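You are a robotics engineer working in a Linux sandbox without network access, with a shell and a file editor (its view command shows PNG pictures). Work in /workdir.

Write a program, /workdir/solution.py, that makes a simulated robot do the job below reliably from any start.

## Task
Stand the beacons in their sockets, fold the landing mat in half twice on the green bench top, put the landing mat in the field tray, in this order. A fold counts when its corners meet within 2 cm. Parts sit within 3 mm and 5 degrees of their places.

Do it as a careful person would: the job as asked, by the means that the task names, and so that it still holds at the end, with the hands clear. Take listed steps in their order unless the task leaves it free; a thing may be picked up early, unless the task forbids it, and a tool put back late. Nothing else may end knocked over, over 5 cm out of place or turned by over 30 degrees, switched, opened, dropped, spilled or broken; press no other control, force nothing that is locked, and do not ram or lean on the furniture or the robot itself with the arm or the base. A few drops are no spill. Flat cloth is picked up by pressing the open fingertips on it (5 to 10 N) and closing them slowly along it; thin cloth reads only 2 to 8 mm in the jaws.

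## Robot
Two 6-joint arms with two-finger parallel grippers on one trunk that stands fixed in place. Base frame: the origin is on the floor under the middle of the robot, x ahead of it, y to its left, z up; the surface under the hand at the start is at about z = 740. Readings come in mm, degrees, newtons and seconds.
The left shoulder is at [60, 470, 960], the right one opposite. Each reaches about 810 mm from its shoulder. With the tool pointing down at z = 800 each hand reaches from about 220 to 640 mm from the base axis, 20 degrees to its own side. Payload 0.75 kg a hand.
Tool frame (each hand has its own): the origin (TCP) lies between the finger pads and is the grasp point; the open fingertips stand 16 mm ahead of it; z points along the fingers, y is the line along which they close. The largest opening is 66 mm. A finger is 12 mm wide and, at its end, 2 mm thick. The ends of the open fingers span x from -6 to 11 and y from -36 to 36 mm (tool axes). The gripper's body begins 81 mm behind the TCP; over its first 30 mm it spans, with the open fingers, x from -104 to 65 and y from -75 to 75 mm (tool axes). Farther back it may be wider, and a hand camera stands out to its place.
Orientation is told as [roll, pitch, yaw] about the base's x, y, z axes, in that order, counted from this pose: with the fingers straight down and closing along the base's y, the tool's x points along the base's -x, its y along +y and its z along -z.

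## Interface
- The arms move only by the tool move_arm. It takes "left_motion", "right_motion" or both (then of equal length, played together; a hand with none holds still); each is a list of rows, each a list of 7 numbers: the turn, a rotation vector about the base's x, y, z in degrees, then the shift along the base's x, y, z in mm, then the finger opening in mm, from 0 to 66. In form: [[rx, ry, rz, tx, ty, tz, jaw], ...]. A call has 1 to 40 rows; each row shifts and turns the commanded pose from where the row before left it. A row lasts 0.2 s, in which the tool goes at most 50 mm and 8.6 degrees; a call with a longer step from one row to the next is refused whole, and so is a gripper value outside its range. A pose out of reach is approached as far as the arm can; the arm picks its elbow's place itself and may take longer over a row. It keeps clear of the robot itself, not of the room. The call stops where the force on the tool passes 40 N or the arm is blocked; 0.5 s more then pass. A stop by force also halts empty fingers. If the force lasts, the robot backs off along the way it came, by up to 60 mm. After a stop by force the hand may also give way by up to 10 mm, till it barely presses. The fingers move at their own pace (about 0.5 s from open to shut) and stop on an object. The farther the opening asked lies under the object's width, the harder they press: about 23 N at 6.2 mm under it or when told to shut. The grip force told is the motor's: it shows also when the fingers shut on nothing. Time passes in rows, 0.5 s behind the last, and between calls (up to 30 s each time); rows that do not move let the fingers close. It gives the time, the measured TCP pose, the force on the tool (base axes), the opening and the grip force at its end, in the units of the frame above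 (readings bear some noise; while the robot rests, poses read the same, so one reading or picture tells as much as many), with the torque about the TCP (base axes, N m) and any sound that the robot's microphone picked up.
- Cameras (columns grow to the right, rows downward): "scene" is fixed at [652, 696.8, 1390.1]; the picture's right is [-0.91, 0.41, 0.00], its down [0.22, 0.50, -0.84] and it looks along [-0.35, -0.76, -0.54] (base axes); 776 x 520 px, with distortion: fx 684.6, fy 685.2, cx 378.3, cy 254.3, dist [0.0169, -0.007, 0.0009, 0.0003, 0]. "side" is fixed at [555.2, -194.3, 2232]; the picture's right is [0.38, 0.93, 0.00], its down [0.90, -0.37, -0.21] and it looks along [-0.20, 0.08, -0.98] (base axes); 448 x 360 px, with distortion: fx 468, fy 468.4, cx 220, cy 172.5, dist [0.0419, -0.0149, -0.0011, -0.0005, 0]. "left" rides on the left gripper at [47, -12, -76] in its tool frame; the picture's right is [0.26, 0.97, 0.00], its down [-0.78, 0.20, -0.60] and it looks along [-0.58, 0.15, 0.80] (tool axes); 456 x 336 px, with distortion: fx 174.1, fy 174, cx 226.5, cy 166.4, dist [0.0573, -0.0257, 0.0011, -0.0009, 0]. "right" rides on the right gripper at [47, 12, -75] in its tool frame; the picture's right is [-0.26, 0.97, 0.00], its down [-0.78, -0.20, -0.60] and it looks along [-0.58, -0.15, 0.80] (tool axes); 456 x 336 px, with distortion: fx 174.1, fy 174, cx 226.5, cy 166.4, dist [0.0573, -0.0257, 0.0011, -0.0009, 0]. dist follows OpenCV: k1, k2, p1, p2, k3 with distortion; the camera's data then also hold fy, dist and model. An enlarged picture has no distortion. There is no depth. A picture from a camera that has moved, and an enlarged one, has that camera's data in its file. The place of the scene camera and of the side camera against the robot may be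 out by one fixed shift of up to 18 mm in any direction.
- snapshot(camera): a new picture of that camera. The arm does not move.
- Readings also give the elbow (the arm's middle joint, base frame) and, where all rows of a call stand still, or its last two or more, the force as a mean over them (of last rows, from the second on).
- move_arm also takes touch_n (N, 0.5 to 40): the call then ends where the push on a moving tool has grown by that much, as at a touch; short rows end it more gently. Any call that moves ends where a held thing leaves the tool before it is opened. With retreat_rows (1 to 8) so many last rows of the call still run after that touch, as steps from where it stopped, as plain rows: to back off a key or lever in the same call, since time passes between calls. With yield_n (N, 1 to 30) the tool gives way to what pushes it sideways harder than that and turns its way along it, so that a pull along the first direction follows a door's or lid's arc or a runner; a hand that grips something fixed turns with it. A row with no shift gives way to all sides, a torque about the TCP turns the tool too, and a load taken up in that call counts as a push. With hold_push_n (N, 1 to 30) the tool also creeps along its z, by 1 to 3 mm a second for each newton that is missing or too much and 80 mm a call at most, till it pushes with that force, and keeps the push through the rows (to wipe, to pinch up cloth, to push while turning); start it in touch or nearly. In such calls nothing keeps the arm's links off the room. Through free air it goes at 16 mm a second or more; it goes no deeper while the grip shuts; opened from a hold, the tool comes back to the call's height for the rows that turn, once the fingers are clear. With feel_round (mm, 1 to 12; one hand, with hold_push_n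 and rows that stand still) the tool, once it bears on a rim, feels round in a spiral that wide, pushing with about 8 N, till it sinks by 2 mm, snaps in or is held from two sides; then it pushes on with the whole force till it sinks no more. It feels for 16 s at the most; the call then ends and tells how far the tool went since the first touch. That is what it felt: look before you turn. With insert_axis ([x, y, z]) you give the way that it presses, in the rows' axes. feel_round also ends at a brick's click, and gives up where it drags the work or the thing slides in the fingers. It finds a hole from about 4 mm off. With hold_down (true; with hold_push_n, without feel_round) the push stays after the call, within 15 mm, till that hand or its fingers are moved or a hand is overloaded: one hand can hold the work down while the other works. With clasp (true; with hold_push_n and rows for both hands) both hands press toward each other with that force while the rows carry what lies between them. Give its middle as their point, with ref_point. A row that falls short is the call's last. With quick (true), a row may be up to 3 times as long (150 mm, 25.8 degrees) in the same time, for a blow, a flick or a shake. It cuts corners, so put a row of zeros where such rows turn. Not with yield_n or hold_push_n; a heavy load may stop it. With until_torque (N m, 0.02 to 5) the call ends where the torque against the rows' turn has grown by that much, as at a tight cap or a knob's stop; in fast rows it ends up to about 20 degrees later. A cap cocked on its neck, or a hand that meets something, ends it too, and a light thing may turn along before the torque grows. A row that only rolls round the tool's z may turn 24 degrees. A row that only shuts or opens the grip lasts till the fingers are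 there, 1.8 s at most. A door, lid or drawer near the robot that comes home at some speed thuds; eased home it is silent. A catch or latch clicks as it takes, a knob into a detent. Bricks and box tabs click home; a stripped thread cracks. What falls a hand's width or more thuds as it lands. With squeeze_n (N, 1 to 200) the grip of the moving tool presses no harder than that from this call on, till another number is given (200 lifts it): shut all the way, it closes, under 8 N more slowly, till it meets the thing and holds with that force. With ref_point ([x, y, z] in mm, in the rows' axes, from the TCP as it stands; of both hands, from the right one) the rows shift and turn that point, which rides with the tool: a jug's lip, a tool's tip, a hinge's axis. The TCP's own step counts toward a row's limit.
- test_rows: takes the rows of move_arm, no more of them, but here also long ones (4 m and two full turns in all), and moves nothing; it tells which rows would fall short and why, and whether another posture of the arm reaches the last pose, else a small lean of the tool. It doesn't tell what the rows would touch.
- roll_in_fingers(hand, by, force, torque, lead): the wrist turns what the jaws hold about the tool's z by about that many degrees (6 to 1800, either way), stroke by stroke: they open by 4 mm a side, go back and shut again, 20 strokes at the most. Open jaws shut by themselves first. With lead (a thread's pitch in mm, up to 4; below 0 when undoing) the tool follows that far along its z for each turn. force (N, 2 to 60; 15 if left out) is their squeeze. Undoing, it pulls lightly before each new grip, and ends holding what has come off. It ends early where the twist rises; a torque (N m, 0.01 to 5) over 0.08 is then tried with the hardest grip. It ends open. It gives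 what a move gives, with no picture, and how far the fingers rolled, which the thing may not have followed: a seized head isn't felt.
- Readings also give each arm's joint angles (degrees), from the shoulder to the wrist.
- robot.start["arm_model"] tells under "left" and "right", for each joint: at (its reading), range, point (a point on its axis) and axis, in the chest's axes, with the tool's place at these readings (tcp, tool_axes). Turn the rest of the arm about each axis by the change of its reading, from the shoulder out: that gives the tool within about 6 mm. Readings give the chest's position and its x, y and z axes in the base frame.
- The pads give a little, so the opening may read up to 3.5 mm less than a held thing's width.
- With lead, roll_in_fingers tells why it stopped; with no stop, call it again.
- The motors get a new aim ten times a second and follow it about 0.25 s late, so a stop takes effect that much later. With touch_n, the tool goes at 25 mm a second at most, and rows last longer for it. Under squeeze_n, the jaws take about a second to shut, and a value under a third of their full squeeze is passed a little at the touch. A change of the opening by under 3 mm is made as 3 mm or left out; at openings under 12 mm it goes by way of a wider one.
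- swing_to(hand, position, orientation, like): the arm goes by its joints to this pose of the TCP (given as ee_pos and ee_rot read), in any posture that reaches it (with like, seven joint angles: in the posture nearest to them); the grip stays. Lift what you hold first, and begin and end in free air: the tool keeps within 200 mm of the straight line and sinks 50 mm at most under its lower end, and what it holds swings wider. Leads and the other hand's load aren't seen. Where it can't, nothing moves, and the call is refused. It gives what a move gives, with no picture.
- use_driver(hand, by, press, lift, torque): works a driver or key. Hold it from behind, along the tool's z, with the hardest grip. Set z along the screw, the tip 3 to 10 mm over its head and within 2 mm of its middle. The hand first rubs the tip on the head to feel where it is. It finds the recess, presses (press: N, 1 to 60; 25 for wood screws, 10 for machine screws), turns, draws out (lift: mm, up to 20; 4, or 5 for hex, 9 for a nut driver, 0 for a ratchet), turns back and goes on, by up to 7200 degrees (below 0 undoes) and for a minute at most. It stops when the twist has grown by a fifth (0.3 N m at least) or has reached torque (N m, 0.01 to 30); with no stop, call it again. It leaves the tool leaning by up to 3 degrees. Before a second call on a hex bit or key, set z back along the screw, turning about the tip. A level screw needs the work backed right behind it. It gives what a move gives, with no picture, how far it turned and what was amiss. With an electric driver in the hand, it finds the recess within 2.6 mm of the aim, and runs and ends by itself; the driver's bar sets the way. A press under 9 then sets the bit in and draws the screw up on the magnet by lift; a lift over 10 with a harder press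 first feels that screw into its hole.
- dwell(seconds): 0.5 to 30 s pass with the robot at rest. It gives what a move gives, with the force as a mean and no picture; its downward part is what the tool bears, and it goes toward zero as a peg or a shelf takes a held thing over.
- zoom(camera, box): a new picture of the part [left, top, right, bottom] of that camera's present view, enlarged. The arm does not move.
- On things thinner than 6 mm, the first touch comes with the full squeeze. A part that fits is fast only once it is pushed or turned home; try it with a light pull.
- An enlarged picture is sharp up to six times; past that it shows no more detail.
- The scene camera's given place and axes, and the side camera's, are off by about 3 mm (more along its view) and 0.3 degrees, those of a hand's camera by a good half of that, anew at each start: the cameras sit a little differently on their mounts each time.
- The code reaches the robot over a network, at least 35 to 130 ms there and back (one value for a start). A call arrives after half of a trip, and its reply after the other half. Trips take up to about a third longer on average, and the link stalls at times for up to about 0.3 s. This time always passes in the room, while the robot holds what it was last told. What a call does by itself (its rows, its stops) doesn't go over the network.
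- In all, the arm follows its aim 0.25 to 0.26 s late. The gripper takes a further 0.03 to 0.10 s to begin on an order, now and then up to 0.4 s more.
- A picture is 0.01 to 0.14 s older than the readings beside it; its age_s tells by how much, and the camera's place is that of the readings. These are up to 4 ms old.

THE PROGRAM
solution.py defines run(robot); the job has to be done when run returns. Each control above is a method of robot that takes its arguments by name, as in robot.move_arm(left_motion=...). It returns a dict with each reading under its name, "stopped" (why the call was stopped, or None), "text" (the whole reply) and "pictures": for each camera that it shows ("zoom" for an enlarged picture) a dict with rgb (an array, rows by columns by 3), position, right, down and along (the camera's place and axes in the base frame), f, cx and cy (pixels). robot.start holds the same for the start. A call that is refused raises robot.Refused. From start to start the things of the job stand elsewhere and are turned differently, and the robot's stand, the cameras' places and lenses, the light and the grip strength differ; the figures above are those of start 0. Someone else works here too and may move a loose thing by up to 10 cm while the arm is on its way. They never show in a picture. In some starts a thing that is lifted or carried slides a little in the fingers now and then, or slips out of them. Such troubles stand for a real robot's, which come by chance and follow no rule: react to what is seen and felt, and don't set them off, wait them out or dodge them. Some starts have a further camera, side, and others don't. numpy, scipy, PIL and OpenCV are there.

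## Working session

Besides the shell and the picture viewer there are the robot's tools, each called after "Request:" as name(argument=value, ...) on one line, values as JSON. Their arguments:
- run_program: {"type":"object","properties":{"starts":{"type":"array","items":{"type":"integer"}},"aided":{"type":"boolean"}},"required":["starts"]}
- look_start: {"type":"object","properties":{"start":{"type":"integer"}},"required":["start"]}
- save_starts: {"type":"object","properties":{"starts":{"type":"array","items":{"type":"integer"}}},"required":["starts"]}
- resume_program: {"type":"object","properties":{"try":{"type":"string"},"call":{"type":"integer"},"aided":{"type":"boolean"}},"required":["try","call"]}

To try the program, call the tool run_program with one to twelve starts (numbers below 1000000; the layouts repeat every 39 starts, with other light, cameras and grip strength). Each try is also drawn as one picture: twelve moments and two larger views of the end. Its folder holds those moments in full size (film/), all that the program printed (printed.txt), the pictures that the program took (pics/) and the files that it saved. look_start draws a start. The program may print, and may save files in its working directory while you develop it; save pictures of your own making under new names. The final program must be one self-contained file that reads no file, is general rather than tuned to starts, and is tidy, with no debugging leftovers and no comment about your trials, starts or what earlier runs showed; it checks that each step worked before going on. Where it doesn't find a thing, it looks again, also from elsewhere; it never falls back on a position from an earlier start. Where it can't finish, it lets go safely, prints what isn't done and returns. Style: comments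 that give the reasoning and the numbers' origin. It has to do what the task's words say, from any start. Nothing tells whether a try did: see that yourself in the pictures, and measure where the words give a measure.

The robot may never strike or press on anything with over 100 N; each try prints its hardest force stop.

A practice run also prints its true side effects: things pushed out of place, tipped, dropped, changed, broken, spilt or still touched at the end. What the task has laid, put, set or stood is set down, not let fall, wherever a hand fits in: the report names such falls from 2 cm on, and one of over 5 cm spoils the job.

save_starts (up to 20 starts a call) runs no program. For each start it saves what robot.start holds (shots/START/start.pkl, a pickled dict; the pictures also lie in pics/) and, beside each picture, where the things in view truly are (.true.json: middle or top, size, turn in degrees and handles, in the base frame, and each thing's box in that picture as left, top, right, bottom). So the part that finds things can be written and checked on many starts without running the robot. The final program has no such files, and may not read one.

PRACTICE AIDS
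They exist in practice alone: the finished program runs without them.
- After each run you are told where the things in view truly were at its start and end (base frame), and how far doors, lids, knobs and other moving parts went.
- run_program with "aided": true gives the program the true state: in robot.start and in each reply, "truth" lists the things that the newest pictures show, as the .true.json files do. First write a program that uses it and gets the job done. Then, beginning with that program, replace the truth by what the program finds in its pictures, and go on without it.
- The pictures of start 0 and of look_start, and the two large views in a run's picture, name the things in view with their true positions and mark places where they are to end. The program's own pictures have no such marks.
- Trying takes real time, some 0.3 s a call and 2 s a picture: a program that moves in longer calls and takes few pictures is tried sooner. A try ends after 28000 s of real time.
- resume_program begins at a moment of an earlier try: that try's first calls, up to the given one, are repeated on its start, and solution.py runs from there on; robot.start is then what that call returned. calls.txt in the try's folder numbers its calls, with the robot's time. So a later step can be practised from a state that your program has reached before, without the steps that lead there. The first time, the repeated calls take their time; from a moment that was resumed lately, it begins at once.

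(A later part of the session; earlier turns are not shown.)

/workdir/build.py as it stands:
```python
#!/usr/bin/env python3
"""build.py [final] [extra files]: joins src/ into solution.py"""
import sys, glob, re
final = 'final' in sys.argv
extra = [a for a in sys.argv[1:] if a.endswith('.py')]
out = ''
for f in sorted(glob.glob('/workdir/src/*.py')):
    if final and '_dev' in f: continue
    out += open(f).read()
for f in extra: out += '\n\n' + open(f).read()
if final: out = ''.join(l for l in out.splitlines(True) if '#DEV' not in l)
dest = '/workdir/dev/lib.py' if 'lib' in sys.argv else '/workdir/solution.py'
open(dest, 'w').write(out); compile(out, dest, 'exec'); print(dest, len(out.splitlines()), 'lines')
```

```bash
cd /workdir; ./build.py lib >/dev/null; python3 dev/kv.py 6 320 0 $(for s in 7 20 6 11 17 33; do ls runs/041_start$s/k*_F1.pkl runs/041_start$s/k*_G0.pkl runs/041_start$s/k*_G1.pkl runs/041_start$s/k*_G2.pkl; ls runs/041_start$s/k*_RIM.pkl runs/041_start$s/k*_IN.pkl 2>/dev/null || ls runs/041_start$s/k*_G[12].pkl; done); grep -vE "^  (fit|TRUE|corner|edge)" runs/041_start17/log.txt | sed -n '/^BEFORE2/,/^G1=/p' | cut -c1-260 | head -40
```

```text
BEFORE2 [[356, -44, 33], [346, -66, 1], [348, -70, 12], [342, -53, 13]] tips [[471, -45, 10], [342, -59, 10]] far 18 open 0.18
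  rel B [[27, 17, 33], [17, -5, 1], [19, -9, 12], [13, 8, 13]] tips [13, 2, 10]
 216 t=238 l [471.9,-34.3,759.4] [-44.4,2.8,-3.3] F[3,-2,1] o13.6 g0 | r [337.4,-68.1,761.9] [-37.0,13.8,169.0] F[0,3,0] o13.6 g0   
 217 t=240 l [471.8,1.0,766.4] [-42.9,4.5,-2.8] F[10,-8,-5] o13.6 g0 | r [325.0,-91.0,786.3] [-36.7,13.4,169.2] F[3,6,-6] o13.6 g0   
 218 t=242 l [472.7,-0.4,847.6] [-42.7,5.0,-2.9] F[0,0,-5] o13.6 g0 | r [323.5,-95.6,848.1] [-36.2,12.6,168.3] F[-1,2,-2] o13.6 g0   
  TEXT 15 rows: right hand out of reach, approached as far as the arm can: row 7 (row 7: joint 4 at its end (1 is at the shoulder); short by 6.0 mm and 8.0 degrees) / left joints allow a turn about the tool's z of: [180.0, -170.0] / right joints allow a turn a
 219 t=244 l [477.0,122.8,900.1] [-43.5,4.5,-2.8] F[10,-5,-3] o13.6 g0 | r [328.7,-192.2,909.9] [-28.5,4.5,151.9] F[-1,0,-6] o13.6 g0   
  TEXT 26 rows: right hand out of reach, approached as far as the arm can: row 2 (row 2: joint 4 at its end (1 is at the shoulder); short by 6.0 mm and 4.0 degrees) / left joints allow a turn about the tool's z of: [180.0, -170.0] / right joints allow a turn a
 220 t=245 l [471.0,137.0,907.9] [-41.7,4.1,-2.8] F[9,-6,-2] o13.6 g0 | r [331.7,-198.2,914.7] [-28.5,3.2,148.5] F[0,2,-5] o13.6 g0   
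  TEXT 19 rows: right hand out of reach, approached as far as the arm can: row 1 (row 1: joint 4 at its end (1 is at the shoulder); short by 11.0 mm and 4.0 degrees) / left joints allow a turn about the tool's z of: [180.0, -170.0] / right joints allow a turn 
 221 t=245 l [459.5,161.5,918.2] [-39.6,3.8,-2.7] F[8,-4,-3] o13.6 g0 | r [333.0,-207.2,922.3] [-28.8,2.0,145.0] F[5,6,-1] o13.6 g0   
  TEXT 25 rows: right hand out of reach, approached as far as the arm can: row 2 (row 2: joint 4 at its end (1 is at the shoulder); short by 6.0 mm and 4.0 degrees) / left joints allow a turn about the tool's z of: [180.0, -160.0] / right joints allow a turn a
 222 t=246 l [453.9,176.0,925.6] [-37.8,3.8,-2.7] F[9,-4,-2] o13.6 g0 | r [334.1,-213.9,925.9] [-28.7,0.6,141.3] F[5,6,-2] o13.6 g0   
  TEXT 18 rows: right hand out of reach, approached as far as the arm can: row 2 (row 2: joint 4 at its end (1 is at the shoulder); short by 23.0 mm and 8.0 degrees) / left joints allow a turn about the tool's z of: [180.0, -170.0] / right joints allow a turn 
 223 t=248 l [430.5,224.5,943.1] [-33.6,3.1,-2.1] F[8,-3,-1] o13.6 g0 | r [330.6,-238.5,933.4] [-27.8,-2.1,134.2] F[6,6,0] o13.6 g0   
  TEXT 23 rows: right hand out of reach, approached as far as the arm can: row 2 (row 2: joint 4 at its end (1 is at the shoulder); short by 5.0 mm and 4.0 degrees) / left joints allow a turn about the tool's z of: [180.0, -160.0] / right joints allow a turn a
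 224 t=249 l [424.7,236.9,948.3] [-31.7,2.8,-2.2] F[8,-4,-2] o13.6 g0 | r [331.1,-246.8,933.9] [-26.6,-3.6,131.0] F[3,4,-4] o13.6 g0   
  TEXT 17 rows: right hand out of reach, approached as far as the arm can: row 2 (row 2: joint 4 at its end (1 is at the shoulder); short by 22.0 mm and 8.0 degrees) / left joints allow a turn about the tool's z of: [180.0, -170.0] / right joints allow a turn 
 225 t=250 l [402.7,283.1,963.5] [-28.2,2.3,-2.0] F[8,-3,-2] o13.6 g0 | r [327.7,-269.2,943.0] [-25.6,-5.7,123.7] F[7,5,0] o13.6 g0   
mat [[480, -57], [455, 90], [319, 62], [334, -63]] area 0.18 True
G0 [[359, -60, 31], [348, -64, 1], [350, -68, 14], [344, -59, 16]] tips [[402, 276, 209], [333, -264, 189]] far 11 open 0.19
G0= [[9, 3, 31], [-2, -1, 1], [0, -5, 14], [-6, 4, 16]] at [350, -62] spread 32 flat 15 open 0.19
  uv true [[-2, -30, 31], [2, -19, 1], [6, -21, 14], [-3, -15, 16]] tips [[23, -48], [-3, 0], [-10, 4]] shift [-10, -30]
  TEXT 13 rows: right hand out of reach, approached as far as the arm can: row 1 (row 1: joint 4 at its end (1 is at the shoulder); short by 15.0 mm and 6.0 degrees) / right joints allow a turn about the tool's z of: [80.0, -260.0]
 230 t=252 r [327.7,-269.6,943.0] [-25.5,-6.7,121.8] F[-2,-2,-3] o57.4 g0 squeeze_n  
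  TEXT 13 rows: right hand out of reach, approached as far as the arm can: row 1 (row 1: joint 4 at its end (1 is at the shoulder); short by 11.0 mm and 4.0 degrees) / right joints allow a turn about the tool's z of: [80.0, -260.0]
 232 t=253 r [327.0,-266.8,938.3] [-25.3,-7.7,117.9] F[-5,-6,-3] o57.4 g0   
  TEXT 12 rows: right hand out of reach, approached as far as the arm can: row 1 (row 1: joint 4 at its end (1 is at the shoulder); short by 12.0 mm and 4.0 degrees) / right joints allow a turn about the tool's z of: [70.0, -270.0]
 234 t=254 r [329.2,-261.4,932.0] [-23.7,-9.4,114.8] F[-6,-4,-1] o57.4 g0   
  TEXT 12 rows: right hand out of reach, approached as far as the arm can: row 1 (row 1: joint 4 at its end (1 is at the shoulder); short by 12.0 mm and 4.0 degrees) / right joints allow a turn about the tool's z of: [70.0, -270.0]
 235 t=255 r [331.9,-254.0,924.9] [-22.3,-10.9,111.2] F[-6,-4,0] o57.4 g0   
  TEXT 12 rows: right hand out of reach, approached as far as the arm can: row 1 (row 1: joint 4 at its end (1 is at the shoulder); short by 11.0 mm and 4.0 degrees) / right joints allow a turn about the tool's z of: [70.0, -280.0]
 236 t=256 r [334.5,-247.6,918.2] [-20.8,-12.0,107.9] F[-5,-5,0] o57.4 g0   
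  TEXT 11 rows: right hand out of reach, approached as far as the arm can: row 1 (row 1: joint 4 at its end (1 is at the shoulder); short by 12.0 mm and 4.0 degrees) / right joints allow a turn about the tool's z of: [60.0, -280.0]
 237 t=257 r [337.9,-239.8,911.9] [-19.2,-13.3,104.1] F[-6,-5,-2] o57.4 g0   
 238 t=260 r [341.6,-236.5,874.3] [-19.8,-13.4,104.3] F[1,1,4] o57.4 g0 hold_push_n hold_down  
 239 t=261 r [342.1,-236.4,862.5] [-20.1,-13.1,104.2] F[3,0,4] o57.4 g0 hold_push_n hold_down  
 240 t=262 r [341.0,-236.3,850.7] [-20.0,-13.0,104.8] F[2,1,4] o57.4 g0 hold_push_n hold_down  
  TEXT 3 rows: right hand out of reach, approached as far as the arm can: row 1 (row 1: joint 4 at its end (1 is at the shoulder); short by 0.0 mm and 0.0 degrees) / right joints allow a turn about the tool's z of: [60.0, -280.0]
 241 t=263 r [342.0,-237.9,845.9] [-20.0,-12.3,104.8] F[1,0,4] o57.4 g0 hold_push_n hold_down  
```

```bash
cd /workdir && wc -l src/*.py dev/e29.py && cat src/50_pinch.py
```

```text
   79 src/05_dev.py
  156 src/10_geometry.py
  252 src/20_vision.py
  196 src/22_kit.py
   64 src/25_mat.py
  183 src/30_rig.py
   86 src/35_room.py
  258 src/40_beacons.py
  162 src/50_pinch.py
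  278 src/60_fold.py
   19 dev/e29.py
 1733 total


# ---------------------------------------------------------------- taking hold of cloth

PINCH_JAWS = 46.0      # narrower pinches only push the cloth together; wider ones crease more of it
OUTSIDE = 4.0          # the outer finger stands on the bench, this far off the edge
INSET = 13.0           # from a corner along its edge: the whole 12 mm finger stays on the cloth
CLOTH = 0.3            # held cloth reads 0.6 mm or more, empty jaws read 0
PUSH = 8.0             # the task's 5 to 10 N
INNER_BEARS = 0.17     # N m: the push on a fingertip 23 mm off the middle gives 0.2 and more


class Hold(NamedTuple):
    """A pinch across an edge of the cloth, `inset` from a corner's tip (0: no corner is near).
    The hand looks along the edge, and comes down with its outer finger lower by `tilt`."""
    tip: np.ndarray
    along: np.ndarray
    inward: np.ndarray
    inset: float = INSET
    lean: float = 0.0
    jaws: float = PINCH_JAWS
    tilt: float = 3.5
    floor: float = BENCH
    on_edge: bool = True
    outside: float = OUTSIDE

    @property
    def edge(self):
        return self.tip + self.inset * self.along

    @property
    def bite(self):
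        """The length of cloth that the pinch takes up."""
        return self.jaws - self.outside

    @property
    def axis(self):
        """Turning about this lowers the inner finger."""
        return at_height(left_of(self.inward), 0)

    def pose(self, height=0.0, more_tilt=0.0):
        middle = self.edge + self.on_edge * (self.jaws / 2 - self.outside) * self.inward
        R = turn(-(self.tilt + more_tilt) * self.axis) @ tool_axes(heading_of(self.along), self.lean)
        return tips_at(at_height(middle, self.floor + height), R)

    def within_reach(self, side):
        """The same pinch with the least lean that lets the arm get there."""
        return min((self._replace(lean=lean) for lean in range(-40, 46, 5)),
                   key=lambda hold: abs(hold.lean) + 20 * max(0, 18 - reach_to_spare(side, hold.pose())))


def corner_near(view, guess, outward, radius):
    """The point of the mat's outline near `guess` that lies farthest `outward`; None if the
    picture doesn't show one with bench round it."""
    plan = Plan([view], guess - 150, guess + 150)
    outline = Mat(plan).outline
    if outline is None or not (norm(outline - guess) < radius).any():
        return None
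    near = outline[norm(outline - guess) < radius]
    tip = near[(near @ outward).argmax()].astype(float)
    save_plan('corner', plan, [outline], [guess, tip]); say('  corner d%d' % DEV['n'], rnd(tip), 'was', rnd(guess))  #DEV
    seen = plan.at(morph(plan.known, cv2.MORPH_ERODE, 3), [tip])[0] > 0.5
    return tip if seen and norm(tip - guess) < radius - 3 else None


def edge_near(view, hold):
    """The hold, shifted so that its outer finger just misses the outermost layer."""
    plan = Plan([view], hold.edge - 110, hold.edge + 110)
    outline = Mat(plan).outline
    if outline is None or not hold.on_edge:
        return hold
    save_plan('edge', plan, [outline], [hold.edge])  #DEV
    across, along = (outline - hold.edge) @ hold.inward, (outline - hold.edge) @ hold.along
    near = (np.abs(along) < 9) & (np.abs(across) < 25) & (plan.at(morph(plan.known, cv2.MORPH_ERODE, 3), outline) > 0.5)
    if near.sum() < 8:
        return hold
    say('  edge d%d off %.1f' % (DEV['n'], np.percentile(across[near], 20)))  #DEV
    return hold._replace(tip=hold.tip + np.percentile(across[near], 20) * hold.inward)


class Pincher:
    """Pinches edges of the mat with one hand or with both at once."""

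    def __init__(self, rig, room):
        self.rig, self.room = rig, room

    def pinch(self, holds, level=True):
        rig = self.rig
        holds = self.come_down(holds)
        self.level(holds) if level else self.press(holds, 3.0)
        if DEV.get('down'): brief(rig, 'DOWN', list(holds)[-1])  #DEV
        rig.play({side: [(np.zeros(3), np.zeros(3), jaw) for jaw in (*(hold.jaws - np.arange(4, 25, 4)), 0, 0)]
                  for side, hold in holds.items()}, hold_push_n=PUSH if level else 3.0, insert_axis=DOWN)
        if DEV.get('down'): brief(rig, 'SHUT %.1f' % rig.opening(list(holds)[-1]), list(holds)[-1])  #DEV
        self.room.forget_mat()
        return holds

    def take(self, holds, level=True):
        """Pinch and ease off the bench. Returns the holds, with the insets as they came out."""
        rig, taken = self.rig, {}
        for attempt in range(3):
            wanted = self.pinch({side: hold for side, hold in holds.items() if side not in taken}, level or attempt > 0)
            insets = {side: (rig.tips(side)[:2] - hold.tip) @ hold.along for side, hold in wanted.items()}
            weak = [side for side in wanted if rig.readings[side + "_finger_force"] < 12]
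            if weak:      # the gripper stopped at the first touch
                rig.play({side: [(np.zeros(3), np.zeros(3), jaw) for jaw in (3.5, 0.0)] for side in weak})
            rig.rise(wanted, 20, 12.0)
            say('PINCH', [(s, rig.opening(s), rig.readings[s + '_finger_force'], rnd(insets[s]), rnd(rig.tips(s))) for s in wanted])  #DEV
            taken.update({side: hold._replace(inset=insets[side]) for side, hold in wanted.items()
                          if rig.opening(side) > CLOTH})
            if len(taken) == len(holds):
                return taken
            holds = {**holds, **wanted}
        raise Trouble("the mat could not be pinched")

    def come_down(self, holds):
        """Close in on the edges by the hands' own pictures. The hands only sink and untilt, since
        the joints' friction shifts a hand whenever it reverses."""
        rig, room = self.rig, self.room
        rig.rise(holds, 70)
        rig.go({side: hold.pose(80, 2) for side, hold in holds.items()}, step=48.0,
               jaws={side: hold.jaws for side, hold in holds.items()}, squeeze_n=20)
        for side, hold in holds.items():
            view = rig.hand_view(side, room.marks)[0]
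            tip = corner_near(view, hold.tip, -np.sign(hold.inset) * hold.along - hold.inward, 60) if hold.inset else None
            holds[side] = edge_near(view, hold) if tip is None else hold._replace(tip=tip)
        rig.go({side: hold.pose(45, 2) for side, hold in holds.items()})
        holds = {side: edge_near(rig.hand_view(side, room.marks)[0], hold) for side, hold in holds.items()}
        for height, tilt in ((28, 1.5), (20, 1.0), (15, 0.5), (12, 0.0)):
            rig.go({side: hold.pose(height, tilt) for side, hold in holds.items()})
        return holds

    def press(self, sides, push=PUSH):
        """The soft arm needs some 25 mm of creep to cross the gap and build up the push."""
        rig = self.rig
        for _ in range(3):
            if not rig.hold_still(sides, 13, hold_push_n=push, hold_down=True, insert_axis=DOWN):
                break

    def level(self, holds):
        """A pinch needs both fingertips down, which takes the closing line level within a degree;
        the readings don't tell it that well. So each hand lands on its outer finger and rolls
        until the torque shows that the inner one bears."""
        rig = self.rig
        self.press(holds)
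        rolls, rolled = dict.fromkeys(holds, 0.7), dict.fromkeys(holds, 0)
        for _ in range(18):
            rig.play({side: [(rolls[side] * hold.axis, np.zeros(3), hold.jaws)] + [(np.zeros(3), np.zeros(3), hold.jaws)] * 2
                      for side, hold in holds.items()}, hold_push_n=PUSH, hold_down=True, insert_axis=DOWN)
            for side, hold in holds.items():
                bears = np.array(rig.readings[side + "_torque"]) @ hold.axis < -INNER_BEARS
                DEV.setdefault('T' + side, []).append((rnd(np.degrees(np.arcsin(rig.pose(side).R[:, 2] @ at_height(hold.inward, 0))), 1), rnd(100 * np.array(rig.readings[side + "_torque"]) @ hold.axis)))  #DEV
                if rolls[side] < 0:
                    rolls[side] = 0.7
                elif rolls[side] and bears:      # at the very first step it may have borne all along
                    rolls[side] = 0.0 if rolled[side] else -3.5
                rolled[side] += 1
            if not any(rolls.values()):
                break
        for side in holds:      # the touch also tells the hand's true height
            say('  LEVEL', side, 'z', rnd(rig.tips(side)[2] - BENCH, 1), 'off', rnd((rig.tips(side)[:2] - holds[side].edge) @ holds[side].inward - holds[side].on_edge * (holds[side].jaws / 2 - holds[side].outside), 1), DEV.pop('T' + side))  #DEV
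            rig.error[side] = rig.error[side].shifted((holds[side].floor - rig.tips(side)[2]) * UP)
```

View /workdir/view/a.png

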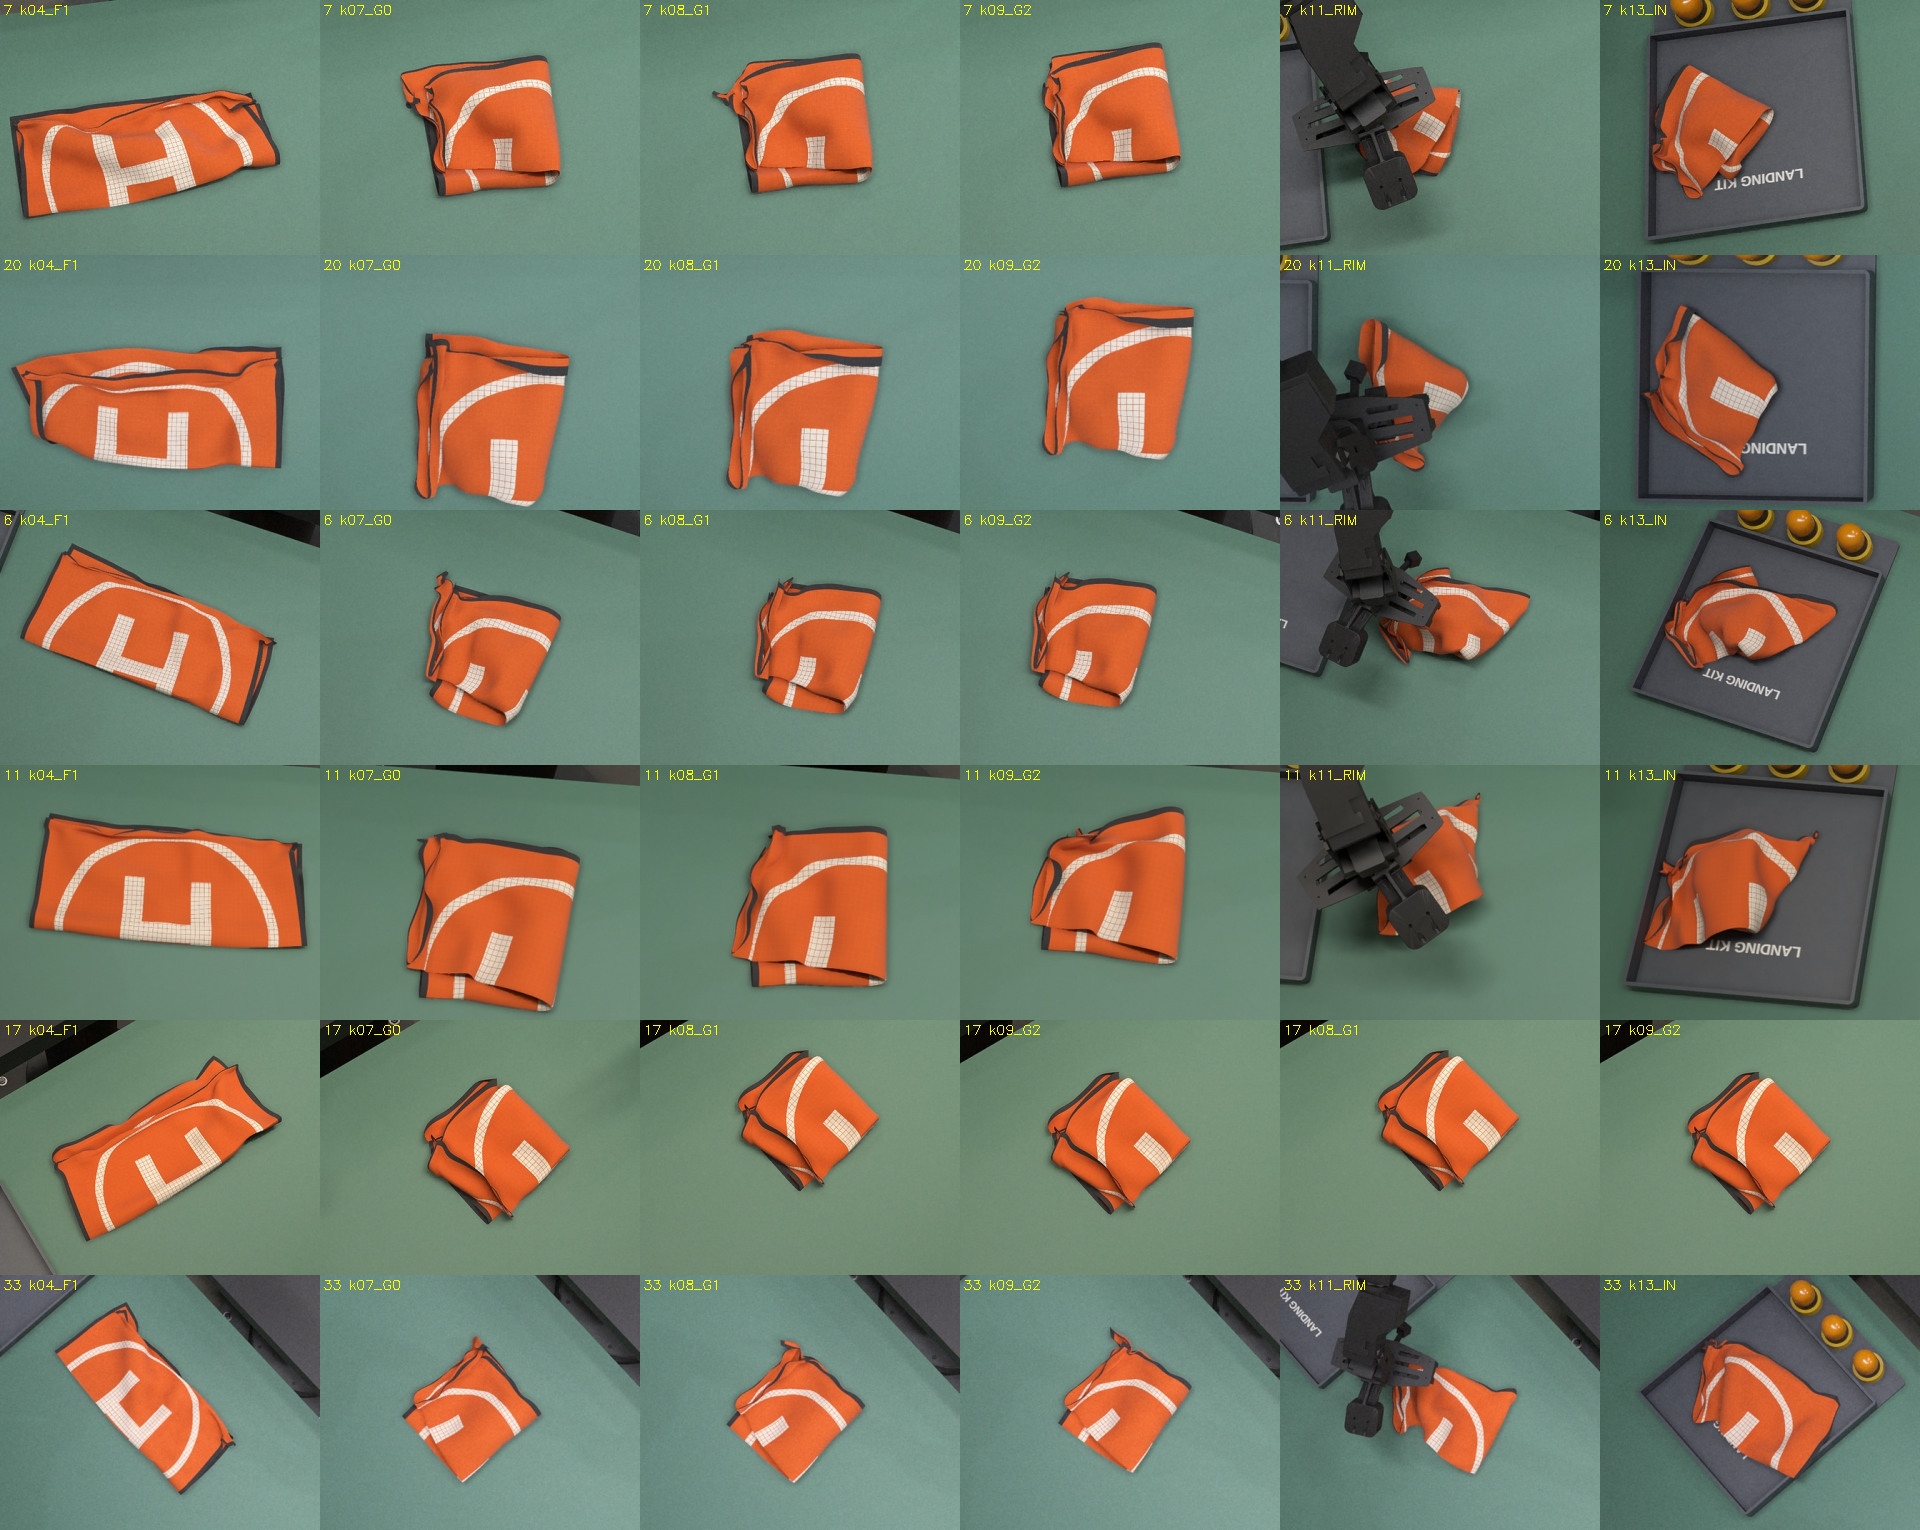

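```bash
cd /workdir && cat src/60_fold.py && cat dev/e29.py
```

```text
# ---------------------------------------------------------------- steps 2 and 3: the mat

OPEN_EDGE = 318.0      # x of the strip's open edge: a hand that leans there clears the robot's stand
MIDLINE = -60.0        # y of the strip's middle: both hands reach its left end
DRAWN = 172.0          # y to which the right hand can draw that end
END_JAWS = 56.0
MEET = 13.0


class Folding:
    """Spreads the mat, folds it twice and takes it to the tray. The mat lies rumpled, with a
    corner turned over, so it is first hung up by its near edge and laid down flat."""

    def __init__(self, rig, room):
        self.rig, self.room = rig, room
        self.pincher = Pincher(rig, room)

    def look(self, *region):
        self.rig.park()
        mat = self.room.look_at_mat(*region)
        if mat.outline is None:
            raise Trouble("the mat was not found")
        return mat

    def move(self, poses, **options):
        """Carry the mat through a list of poses of both hands."""
        self.rig.follow({side: [pose[side] for pose in poses] for side in poses[0]}, again=2, **options)
        self.check(poses[0])

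    def check(self, sides):
        if any(self.rig.opening(side) < CLOTH for side in sides):
            raise Trouble("the mat slipped out of the fingers")

    # ---- spreading

    @staticmethod
    def near_holds(mat):
        corners = sorted(sorted(mat.corners(), key=lambda c: c.tip[0])[:2], key=lambda c: -c.tip[1])
        return {side: Hold(c.tip, way(heading_of(c.inward) - 45 * OUTWARD[side]),
                           way(heading_of(c.inward) + 45 * OUTWARD[side]), jaws={'left': 54.0, 'right': 44.0}[side], outside={'left': 4.0, 'right': -6.0}[side]).within_reach(side)
                for side, c in zip(SIDES, corners)}

    def slide(self, side, point, by):
        """Draw the mat over the bench by a fingertip pressed on it."""
        rig = self.rig
        point, by = at_height(point, BENCH + 1), at_height(by, 0)
        farthest = max(point, point + by, key=lambda p: norm(p - SHOULDER[side]))
        pose = tips_at(point, reaching(side, farthest, tool_axes(heading_of(point + by / 2 - SHOULDER[side]))).R)
        rig.go({side: pose.shifted(100 * UP)}, step=48.0, jaws={side: 14})
        rig.hand_view(side, self.room.marks)
        for height in (45, 16):
            rig.go({side: pose.shifted(height * UP)})
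        rig.hold_still([side], 10, hold_push_n=4, insert_axis=DOWN)
        start = rig.pose(side)
        rig.go({side: start.shifted(by)}, step=10.0, hold_push_n=4, insert_axis=DOWN)
        self.room.forget_mat()
        say('SLIDE', rnd(point), rnd(by), 'went', rnd(rig.pose(side).p - start.p), 'z', rnd(rig.tips(side)[2] - BENCH, 1))  #DEV
        rig.rise([side], 80, 30.0)

    def draw_clear(self, mat, holds, lack):
        """Draw the mat away from the robot's stand by its far side; pushing would crease it."""
        far = sorted(sorted(mat.corners(), key=lambda c: c.tip[0])[2:], key=lambda c: -c.tip[1])
        point = far[0].tip + 85 * unit(far[1].tip - far[0].tip) + 26 * unit(holds["left"].tip - far[0].tip)
        pull = unit(sum(max(lack[side], 0) * unit(point - holds[side].tip) for side in SIDES))
        self.slide("left", point, pull * (max(lack.values()) + 22) / pull[0])

    def take_near_edge(self):
        for _ in range(4):
            mat = self.look()
            holds = self.near_holds(mat)
            lack = {side: 9 - stand_clearance(hold.pose()) for side, hold in holds.items()}
            if max(lack.values()) < 0:
                return self.pincher.take(holds)
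            self.draw_clear(mat, holds, lack)
        raise Trouble("the mat lies too close to the robot")

    @staticmethod
    def abreast(span, y, x, height, slant=0.0):
        """Both hands side by side, `span` apart, as they hold the mat's full width."""
        return {side: reaching(side, np.array([x, y + out * span / 2, BENCH + height + out * slant / 2]), tool_axes(-90 * out))
                for side, out in OUTWARD.items()}

    def carry(self, span, y, points, step):
        self.move([self.abreast(span, y, *point) for point in points], step=step)

    def spread(self, span):
        """Hang the mat up, far out, and draw it toward the robot so that it lands edge first."""
        rig = self.rig
        self.move([{side: rig.pose(side).shifted([30, 0, 130]) for side in SIDES}], step=30.0)
        self.move([self.abreast(span - 20, 60, 420, 290), self.abreast(span - 10, 10, 490, 365), self.abreast(span, 10, 590, 355)], step=30.0)
        rig.hold_still(SIDES, 5)
        self.carry(span, 10, ((487, 275), (390, 210), (290, 125)), 25.0)

    # ---- folding

    def let_go(self, jaws):
        self.rig.set_jaws(dict.fromkeys(SIDES, jaws))
        self.rig.rise(SIDES, 90, 20.0)

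    def fold_once(self):
        rig = self.rig
        holds = self.take_near_edge()
        span = MAT - sum(hold.inset for hold in holds.values()) - 3
        self.spread(span)
        self.move([self.abreast(span, 10, 255, 240), self.abreast(span, 0, 235, 345), self.abreast(span, MIDLINE, 228, 340, DEV['raise'])], step=20.0)
        rig.hold_still(SIDES, 7)
        dev_state(rig, 'HANG1')  #DEV
        self.carry(span, MIDLINE, ((331, 260, DEV['raise']), (428, 195, DEV['raise'] / 2), (505, 135), (OPEN_EDGE + 249, 118)), 25.0)
        dev_state(rig, 'HALF', (230, -280), (420, 150))  #DEV
        targets = {side: np.array([OPEN_EDGE, MIDLINE + out * (MAT / 2 - 5)]) for side, out in OUTWARD.items()}
        tabs = {side: hold.inset - 2 * (side == "left") for side, hold in holds.items()}
        half = (MAT - holds["left"].bite) / 2

        def over(back, height):
            edge = targets["left"] - targets["right"]
            along, extra = unit(edge), max(0.0, norm(edge) - sum(tabs.values()) - span - 3) / 2
            return {side: reaching(side, at_height(targets[side] - out * (tabs[side] + extra) * along - back * left_of(along), BENCH + height),
                                   tool_axes(heading_of(-out * along))) for side, out in OUTWARD.items()}

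        def arc(angle):
            forward, height = (half - 14) * way(angle)
            return half - forward, height

        for points, radius in (((arc(100), arc(80)), 115), ((arc(50),), 45), (((40, 58),), 22), (((22, 32),), 22), (((15, 18),), 16)):
            self.move([over(*point) for point in points], step=22.0)
            for side, out in OUTWARD.items():
                tip = corner_near(rig.hand_view(side)[0], targets[side], np.array([-1.0, out]), radius)
                targets[side] = targets[side] if tip is None else tip
                say('AIM', side, tip is not None, rnd(targets[side]), 'nearest true', rnd(own()[3 if out > 0 else 2, :2] - targets[side]), 'upper', rnd(own()[0 if out > 0 else 1] - [*rig.tips(side)[:2], 0]))  #DEV
        self.move([over(5, 10)])
        rig.settle(over(4, 8), within=2.5, degrees=2, tries=2)
        dev_state(rig, 'BEFORE', hands=SIDES)  #DEV
        self.let_go(12)

    def end_holds(self, pair, crease, lengthwise):
        """The strip is only 155 mm wide, so the hands stand back to back on its end and lean apart,
        by as little as leaves room between them."""
        across = left_of(lengthwise)

        def holds(left, right):
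            return {"left": Hold(crease, across, lengthwise, -INSET, left, END_JAWS, outside=3.0),
                    "right": Hold(pair, -across, lengthwise, -DEV['inset2'], right, END_JAWS, outside=3.0)}

        def margin(holds):
            poses = {side: hold.pose() for side, hold in holds.items()}
            return min(gap_between(*poses.values()) - 8, stand_clearance(poses["right"]),
                       *(reach_to_spare(*item) for item in poses.items()), 16)

        leans = sorted(itertools.product(range(12, -17, -4), range(-6, -35, -4)), key=lambda pair: norm(np.array(pair)))
        holds = max((holds(*pair) for pair in leans), key=margin)
        say('F2 holds', rnd([h.edge for h in holds.values()]), [h.lean for h in holds.values()], 'gap', rnd(gap_between(holds["left"].pose(), holds["right"].pose())), 'spare', rnd([reach_to_spare(s, holds[s].pose()) for s in SIDES]), 'stand', rnd(stand_clearance(holds['right'].pose())))  #DEV
        return holds

    def fold_again(self, strip):
        """The left hand cannot reach the strip's right end, so the strip is first drawn to the left.
        Returns where the lower corners lie, and the ways out over the end and over the open side."""
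        rig = self.rig
        corners = sorted((c.tip for c in strip.corners()), key=lambda p: -p[1])
        (pair, crease), (target, other) = (sorted(end, key=lambda p: p[0]) for end in (corners[:2], corners[2:]))
        lengthwise = unit(target + other - pair - crease)
        holds = self.end_holds(pair, crease, lengthwise)
        halfway = Pose(np.array([340.0, -220.0, 960.0]), tool_axes(90))      # the wrist can only turn this way round
        rig.go({"right": halfway}, step=48.0)
        rig.go({side: hold.pose(130).shifted([0, 90 * OUTWARD[side], 0]) for side, hold in holds.items()}, step=48.0)
        DEV['down'] = True  #DEV
        holds = self.pincher.take(holds)
        DEV['down'] = False  #DEV
        hold, grip = holds["right"], rig.tips("right")[:2]
        offsets = {"left": 0.985 * (rig.tips("left")[:2] - grip), "right": 0.0}

        def both(point, height, roll=0.0):
            return {side: reaching(side, at_height(point + offsets[side], BENCH + height), turn([roll * (side == "right"), 0, 0])
                                   @ tool_axes(heading_of(holds[side].along), holds[side].lean), sideways=True) for side in SIDES}

        drawn = grip + (DRAWN - grip[1]) / lengthwise[1] * lengthwise
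        self.move([both((grip + drawn) / 2, 60), both(drawn, 120)], step=20.0)
        dev_state(rig, 'DRAWN')  #DEV
        target = target + ((drawn - target) @ lengthwise + 220) * lengthwise
        half = (MAT - 8 - hold.bite) / 2

        def over(back, height, roll=0.0):
            return both(target + (hold.inset + 3) * hold.along - back * lengthwise, height, roll)

        def arc(angle):
            forward, height = (half - 14) * way(angle)
            return half - forward, height

        radius = 100
        for point in (arc(105), arc(80), arc(50)):
            self.move([over(*point)], step=22.0)
            tip = corner_near(rig.hand_view("right")[0], target, lengthwise + hold.along, radius)
            target, radius = (target, radius) if tip is None else (tip, 30)
            say('AIM2', tip is not None, rnd(target), 'true', rnd(own()[[1, 2], :2] - target))  #DEV
        self.move([over(30, 58, DEV['roll']), over(DEV['flop'] + 6, 32, DEV['roll']), over(DEV['flop'], 17, DEV['roll'])], step=18.0)
        rig.settle(over(DEV['flop'], 12, DEV['roll']), within=2.5, degrees=2, tries=2)
        self.check(SIDES)
        dev_state(rig, 'BEFORE2', hands=['right']); say('  rel B', rnd(own() - [*target, 0]), 'tips', rnd(rig.tips('right') - [*target, 740]))  #DEV
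        rig.set_jaws(dict.fromkeys(SIDES, 14))
        rig.go({side: rig.pose(side).shifted(-45 * rig.pose(side).R[:, 2]) for side in SIDES}, step=15.0)
        rig.rise(SIDES, 100, 20.0)
        rig.follow({"left": [rig.pose("left").shifted([0, y, 40]) for y in (90, 200)],
                    "right": [rig.pose("right").shifted([0, -90, 40]), halfway]}, step=48.0)
        return target, np.array([lengthwise, hold.along])

    def squeeze(self, tip, inward, by, floor=BENCH):
        """With the outer finger on a corner that stands out, close the fingers by `by`. The inner
        finger takes the packet along; returns how far."""
        rig, jaws = self.rig, float(np.clip(by + 12, 46, 64))
        hold = Hold(tip + (jaws / 2 + 3) * inward, -left_of(inward), inward, 0.0, jaws=jaws, floor=floor, on_edge=False).within_reach("right")
        self.pincher.level(self.pincher.come_down({"right": hold}))
        before = rig.tips("right")[:2] + jaws / 2 * inward
        brief(rig, 'DOWN %s %.0f outer %s' % (rnd(inward, 2), jaws, rnd(-jaws / 2 * inward)), 'right')  #DEV
        rest = max(jaws - by, 12.0) if DEV['partial'] else 0.0
        rig.play({"right": [(np.zeros(3), np.zeros(3), jaw) for jaw in (*np.arange(jaws - 4, max(rest, 10) + 2, -4), rest, rest, rest)]},
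                 hold_push_n=PUSH, insert_axis=DOWN)
        brief(rig, 'SHUT %.1f' % rig.opening('right'), 'right')  #DEV
        moved = rig.tips("right")[:2] + rig.opening("right") / 2 * inward - before
        if not DEV['partial']:
            rig.rise(["right"], floor - BENCH + 9, 10.0)
            rig.set_jaws({"right": 12})
        rig.rise(["right"], 70, 20.0)
        self.room.forget_mat()
        return moved

    def gather(self, inmost, outs):
        """Let go, the upper corners uncurl and come to lie beyond the lower ones. Squeeze those
        that stand out back to the inmost corner. Returns the packet and the tip of its corners."""
        for count in range(4):
            packet = self.look(inmost - [110, 130], inmost + [240, 260])
            near = (packet.outline[norm(packet.outline - inmost) < 80] - inmost) @ outs.T
            tips = np.array([near[(near @ way(angle)).argmax()] for angle in (18, 45, 72)])
            shift = np.clip(tips.min(0), -30, 0)
            tip = max(tips, key=lambda p: norm(p - shift))
            dev_state(self.rig, 'G%d' % count, inmost - [70, 80], inmost + [180, 190]); report('G%d=' % count)  #DEV
            say('  uv true', rnd(np.c_[(own()[:, :2] - inmost) @ outs.T, own()[:, 2]]), 'tips', rnd(tips), 'shift', rnd(shift))  #DEV
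            if spread(own()) > 95: raise Trouble('fold 2')  #DEV
            if count == DEV['most'] or (count and norm(tip - shift) < MEET):
                break
            inward = -unit(tip - shift + 2) @ outs
            moved = self.squeeze(inmost + tip @ outs, inward, max(1.2 * norm(tip - shift), 22))
            inmost = inmost + shift @ outs + moved
        return packet, inmost + tips[1] @ outs

    # ---- into the tray

    def stow(self, packet, tip, outs):
        """The layers slide on each other, so the packet is taken by its four corners and trailed."""
        rig, room = self.rig, self.room
        room.look_at_tray()
        inward = -unit(DEV['grip'] @ outs)
        if DEV['grip'][1] == 0:
            near = (packet.outline[norm(packet.outline - tip) < 40] - tip) @ outs.T
            tip = tip + np.array([near[:, 0].max(), -14]) @ outs
        hold = Hold(tip, -left_of(inward), inward, 0.0, jaws=DEV['sjaws'], outside=2.0).within_reach("right")
        DEV['down'] = True  #DEV
        self.pincher.take({"right": hold})
        dev_state(rig, 'TAKEN', hands=['right']); report('S0=')  #DEV
        tray, grip = room.tray, rig.tips("right")[:2]
        axes = np.array([tray.ahead, left_of(tray.ahead)])
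        start, end = axes @ (grip - tray.middle), -94.0
        trailer, poses = grip + 140 * unit(packet.middle - tip), []
        heading = heading_of(hold.along) - heading_of(trailer - grip)
        lefts = np.linspace(start[1], end, 30)[1:]
        for left in lefts:
            point = tray.middle + np.array([np.interp(left, (200, start[1]), (5, start[0])), left]) @ axes
            trailer = point + 140 * unit(trailer - point)
            height = np.interp(left, (end, 0, 150, 260), (24, DEV['high'], DEV['high'], 24))
            poses.append({"right": reaching("right", at_height(point, BENCH + height), tool_axes(heading + heading_of(trailer - point)))})
        k = int((lefts > 190).sum())
        self.move(poses[:k], step=20.0)
        dev_state(rig, 'RIM', (280, tray.middle[1] + 120), (570, tray.middle[1] + 420)); report('S1=')  #DEV
        self.move(poses[k:], step=20.0)
        rig.settle({"right": poses[-1]["right"].shifted(-10 * UP)}, within=3, degrees=2)
        dev_state(rig, 'THERE'); report('S2=')  #DEV
        rig.set_jaws({"right": 12})
        rig.rise(["right"], 90, 20.0)
STARTS = [1, 17, 3, 6, 7, 20, 11, 14, 16, 19, 24, 33]
def run(robot):
    try: job(robot)
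    except Trouble as t: say('GAVE UP', t); print('GAVE UP', t)
def job(robot):
    n = STARTS.index(which(robot)); DEV['quiet'] = True
    DEV['raise'] = (20, 0)[n // 3 % 2]; DEV['inset2'] = (14.0, 14.0, 32.0)[n % 3]; DEV['roll'], DEV['flop'] = ((0, 2), (36, 4))[n % 2]
    DEV['partial'] = n // 2 % 2 == 0; DEV['most'] = 2; DEV['grip'] = np.array(((1, 1), (1, 0))[n // 6]); DEV['sjaws'] = 56.0; DEV['high'] = (58, 130)[(n + n // 2) % 2]
    say('VAR', *('%s=%s' % (k, DEV[k]) for k in ('raise', 'inset2', 'roll', 'partial', 'grip', 'high')))
    rig = Rig(robot); room = Room(rig); room.survey(); set_frame(room, room.look_at_mat())
    Beacons(rig, room).run(); say('BEACONS done', rig.readings['clock'])
    f = Folding(rig, room)
    f.fold_once()
    strip = f.look((200, -310), (580, 200)); t = own(); dev_state(rig, 'F1', (270, -270), (510, 130))
    say('FOLD1 err', rnd(t[0] - t[3]), rnd(t[1] - t[2]), 'open', opened())
    target, outs = f.fold_again(strip)
    packet, tip = f.gather(target, outs)
    f.stow(packet, tip, outs); c = room.tray.middle
    rig.park(); dev_state(rig, 'IN', c - 140, c + 140); report('IN=')
```

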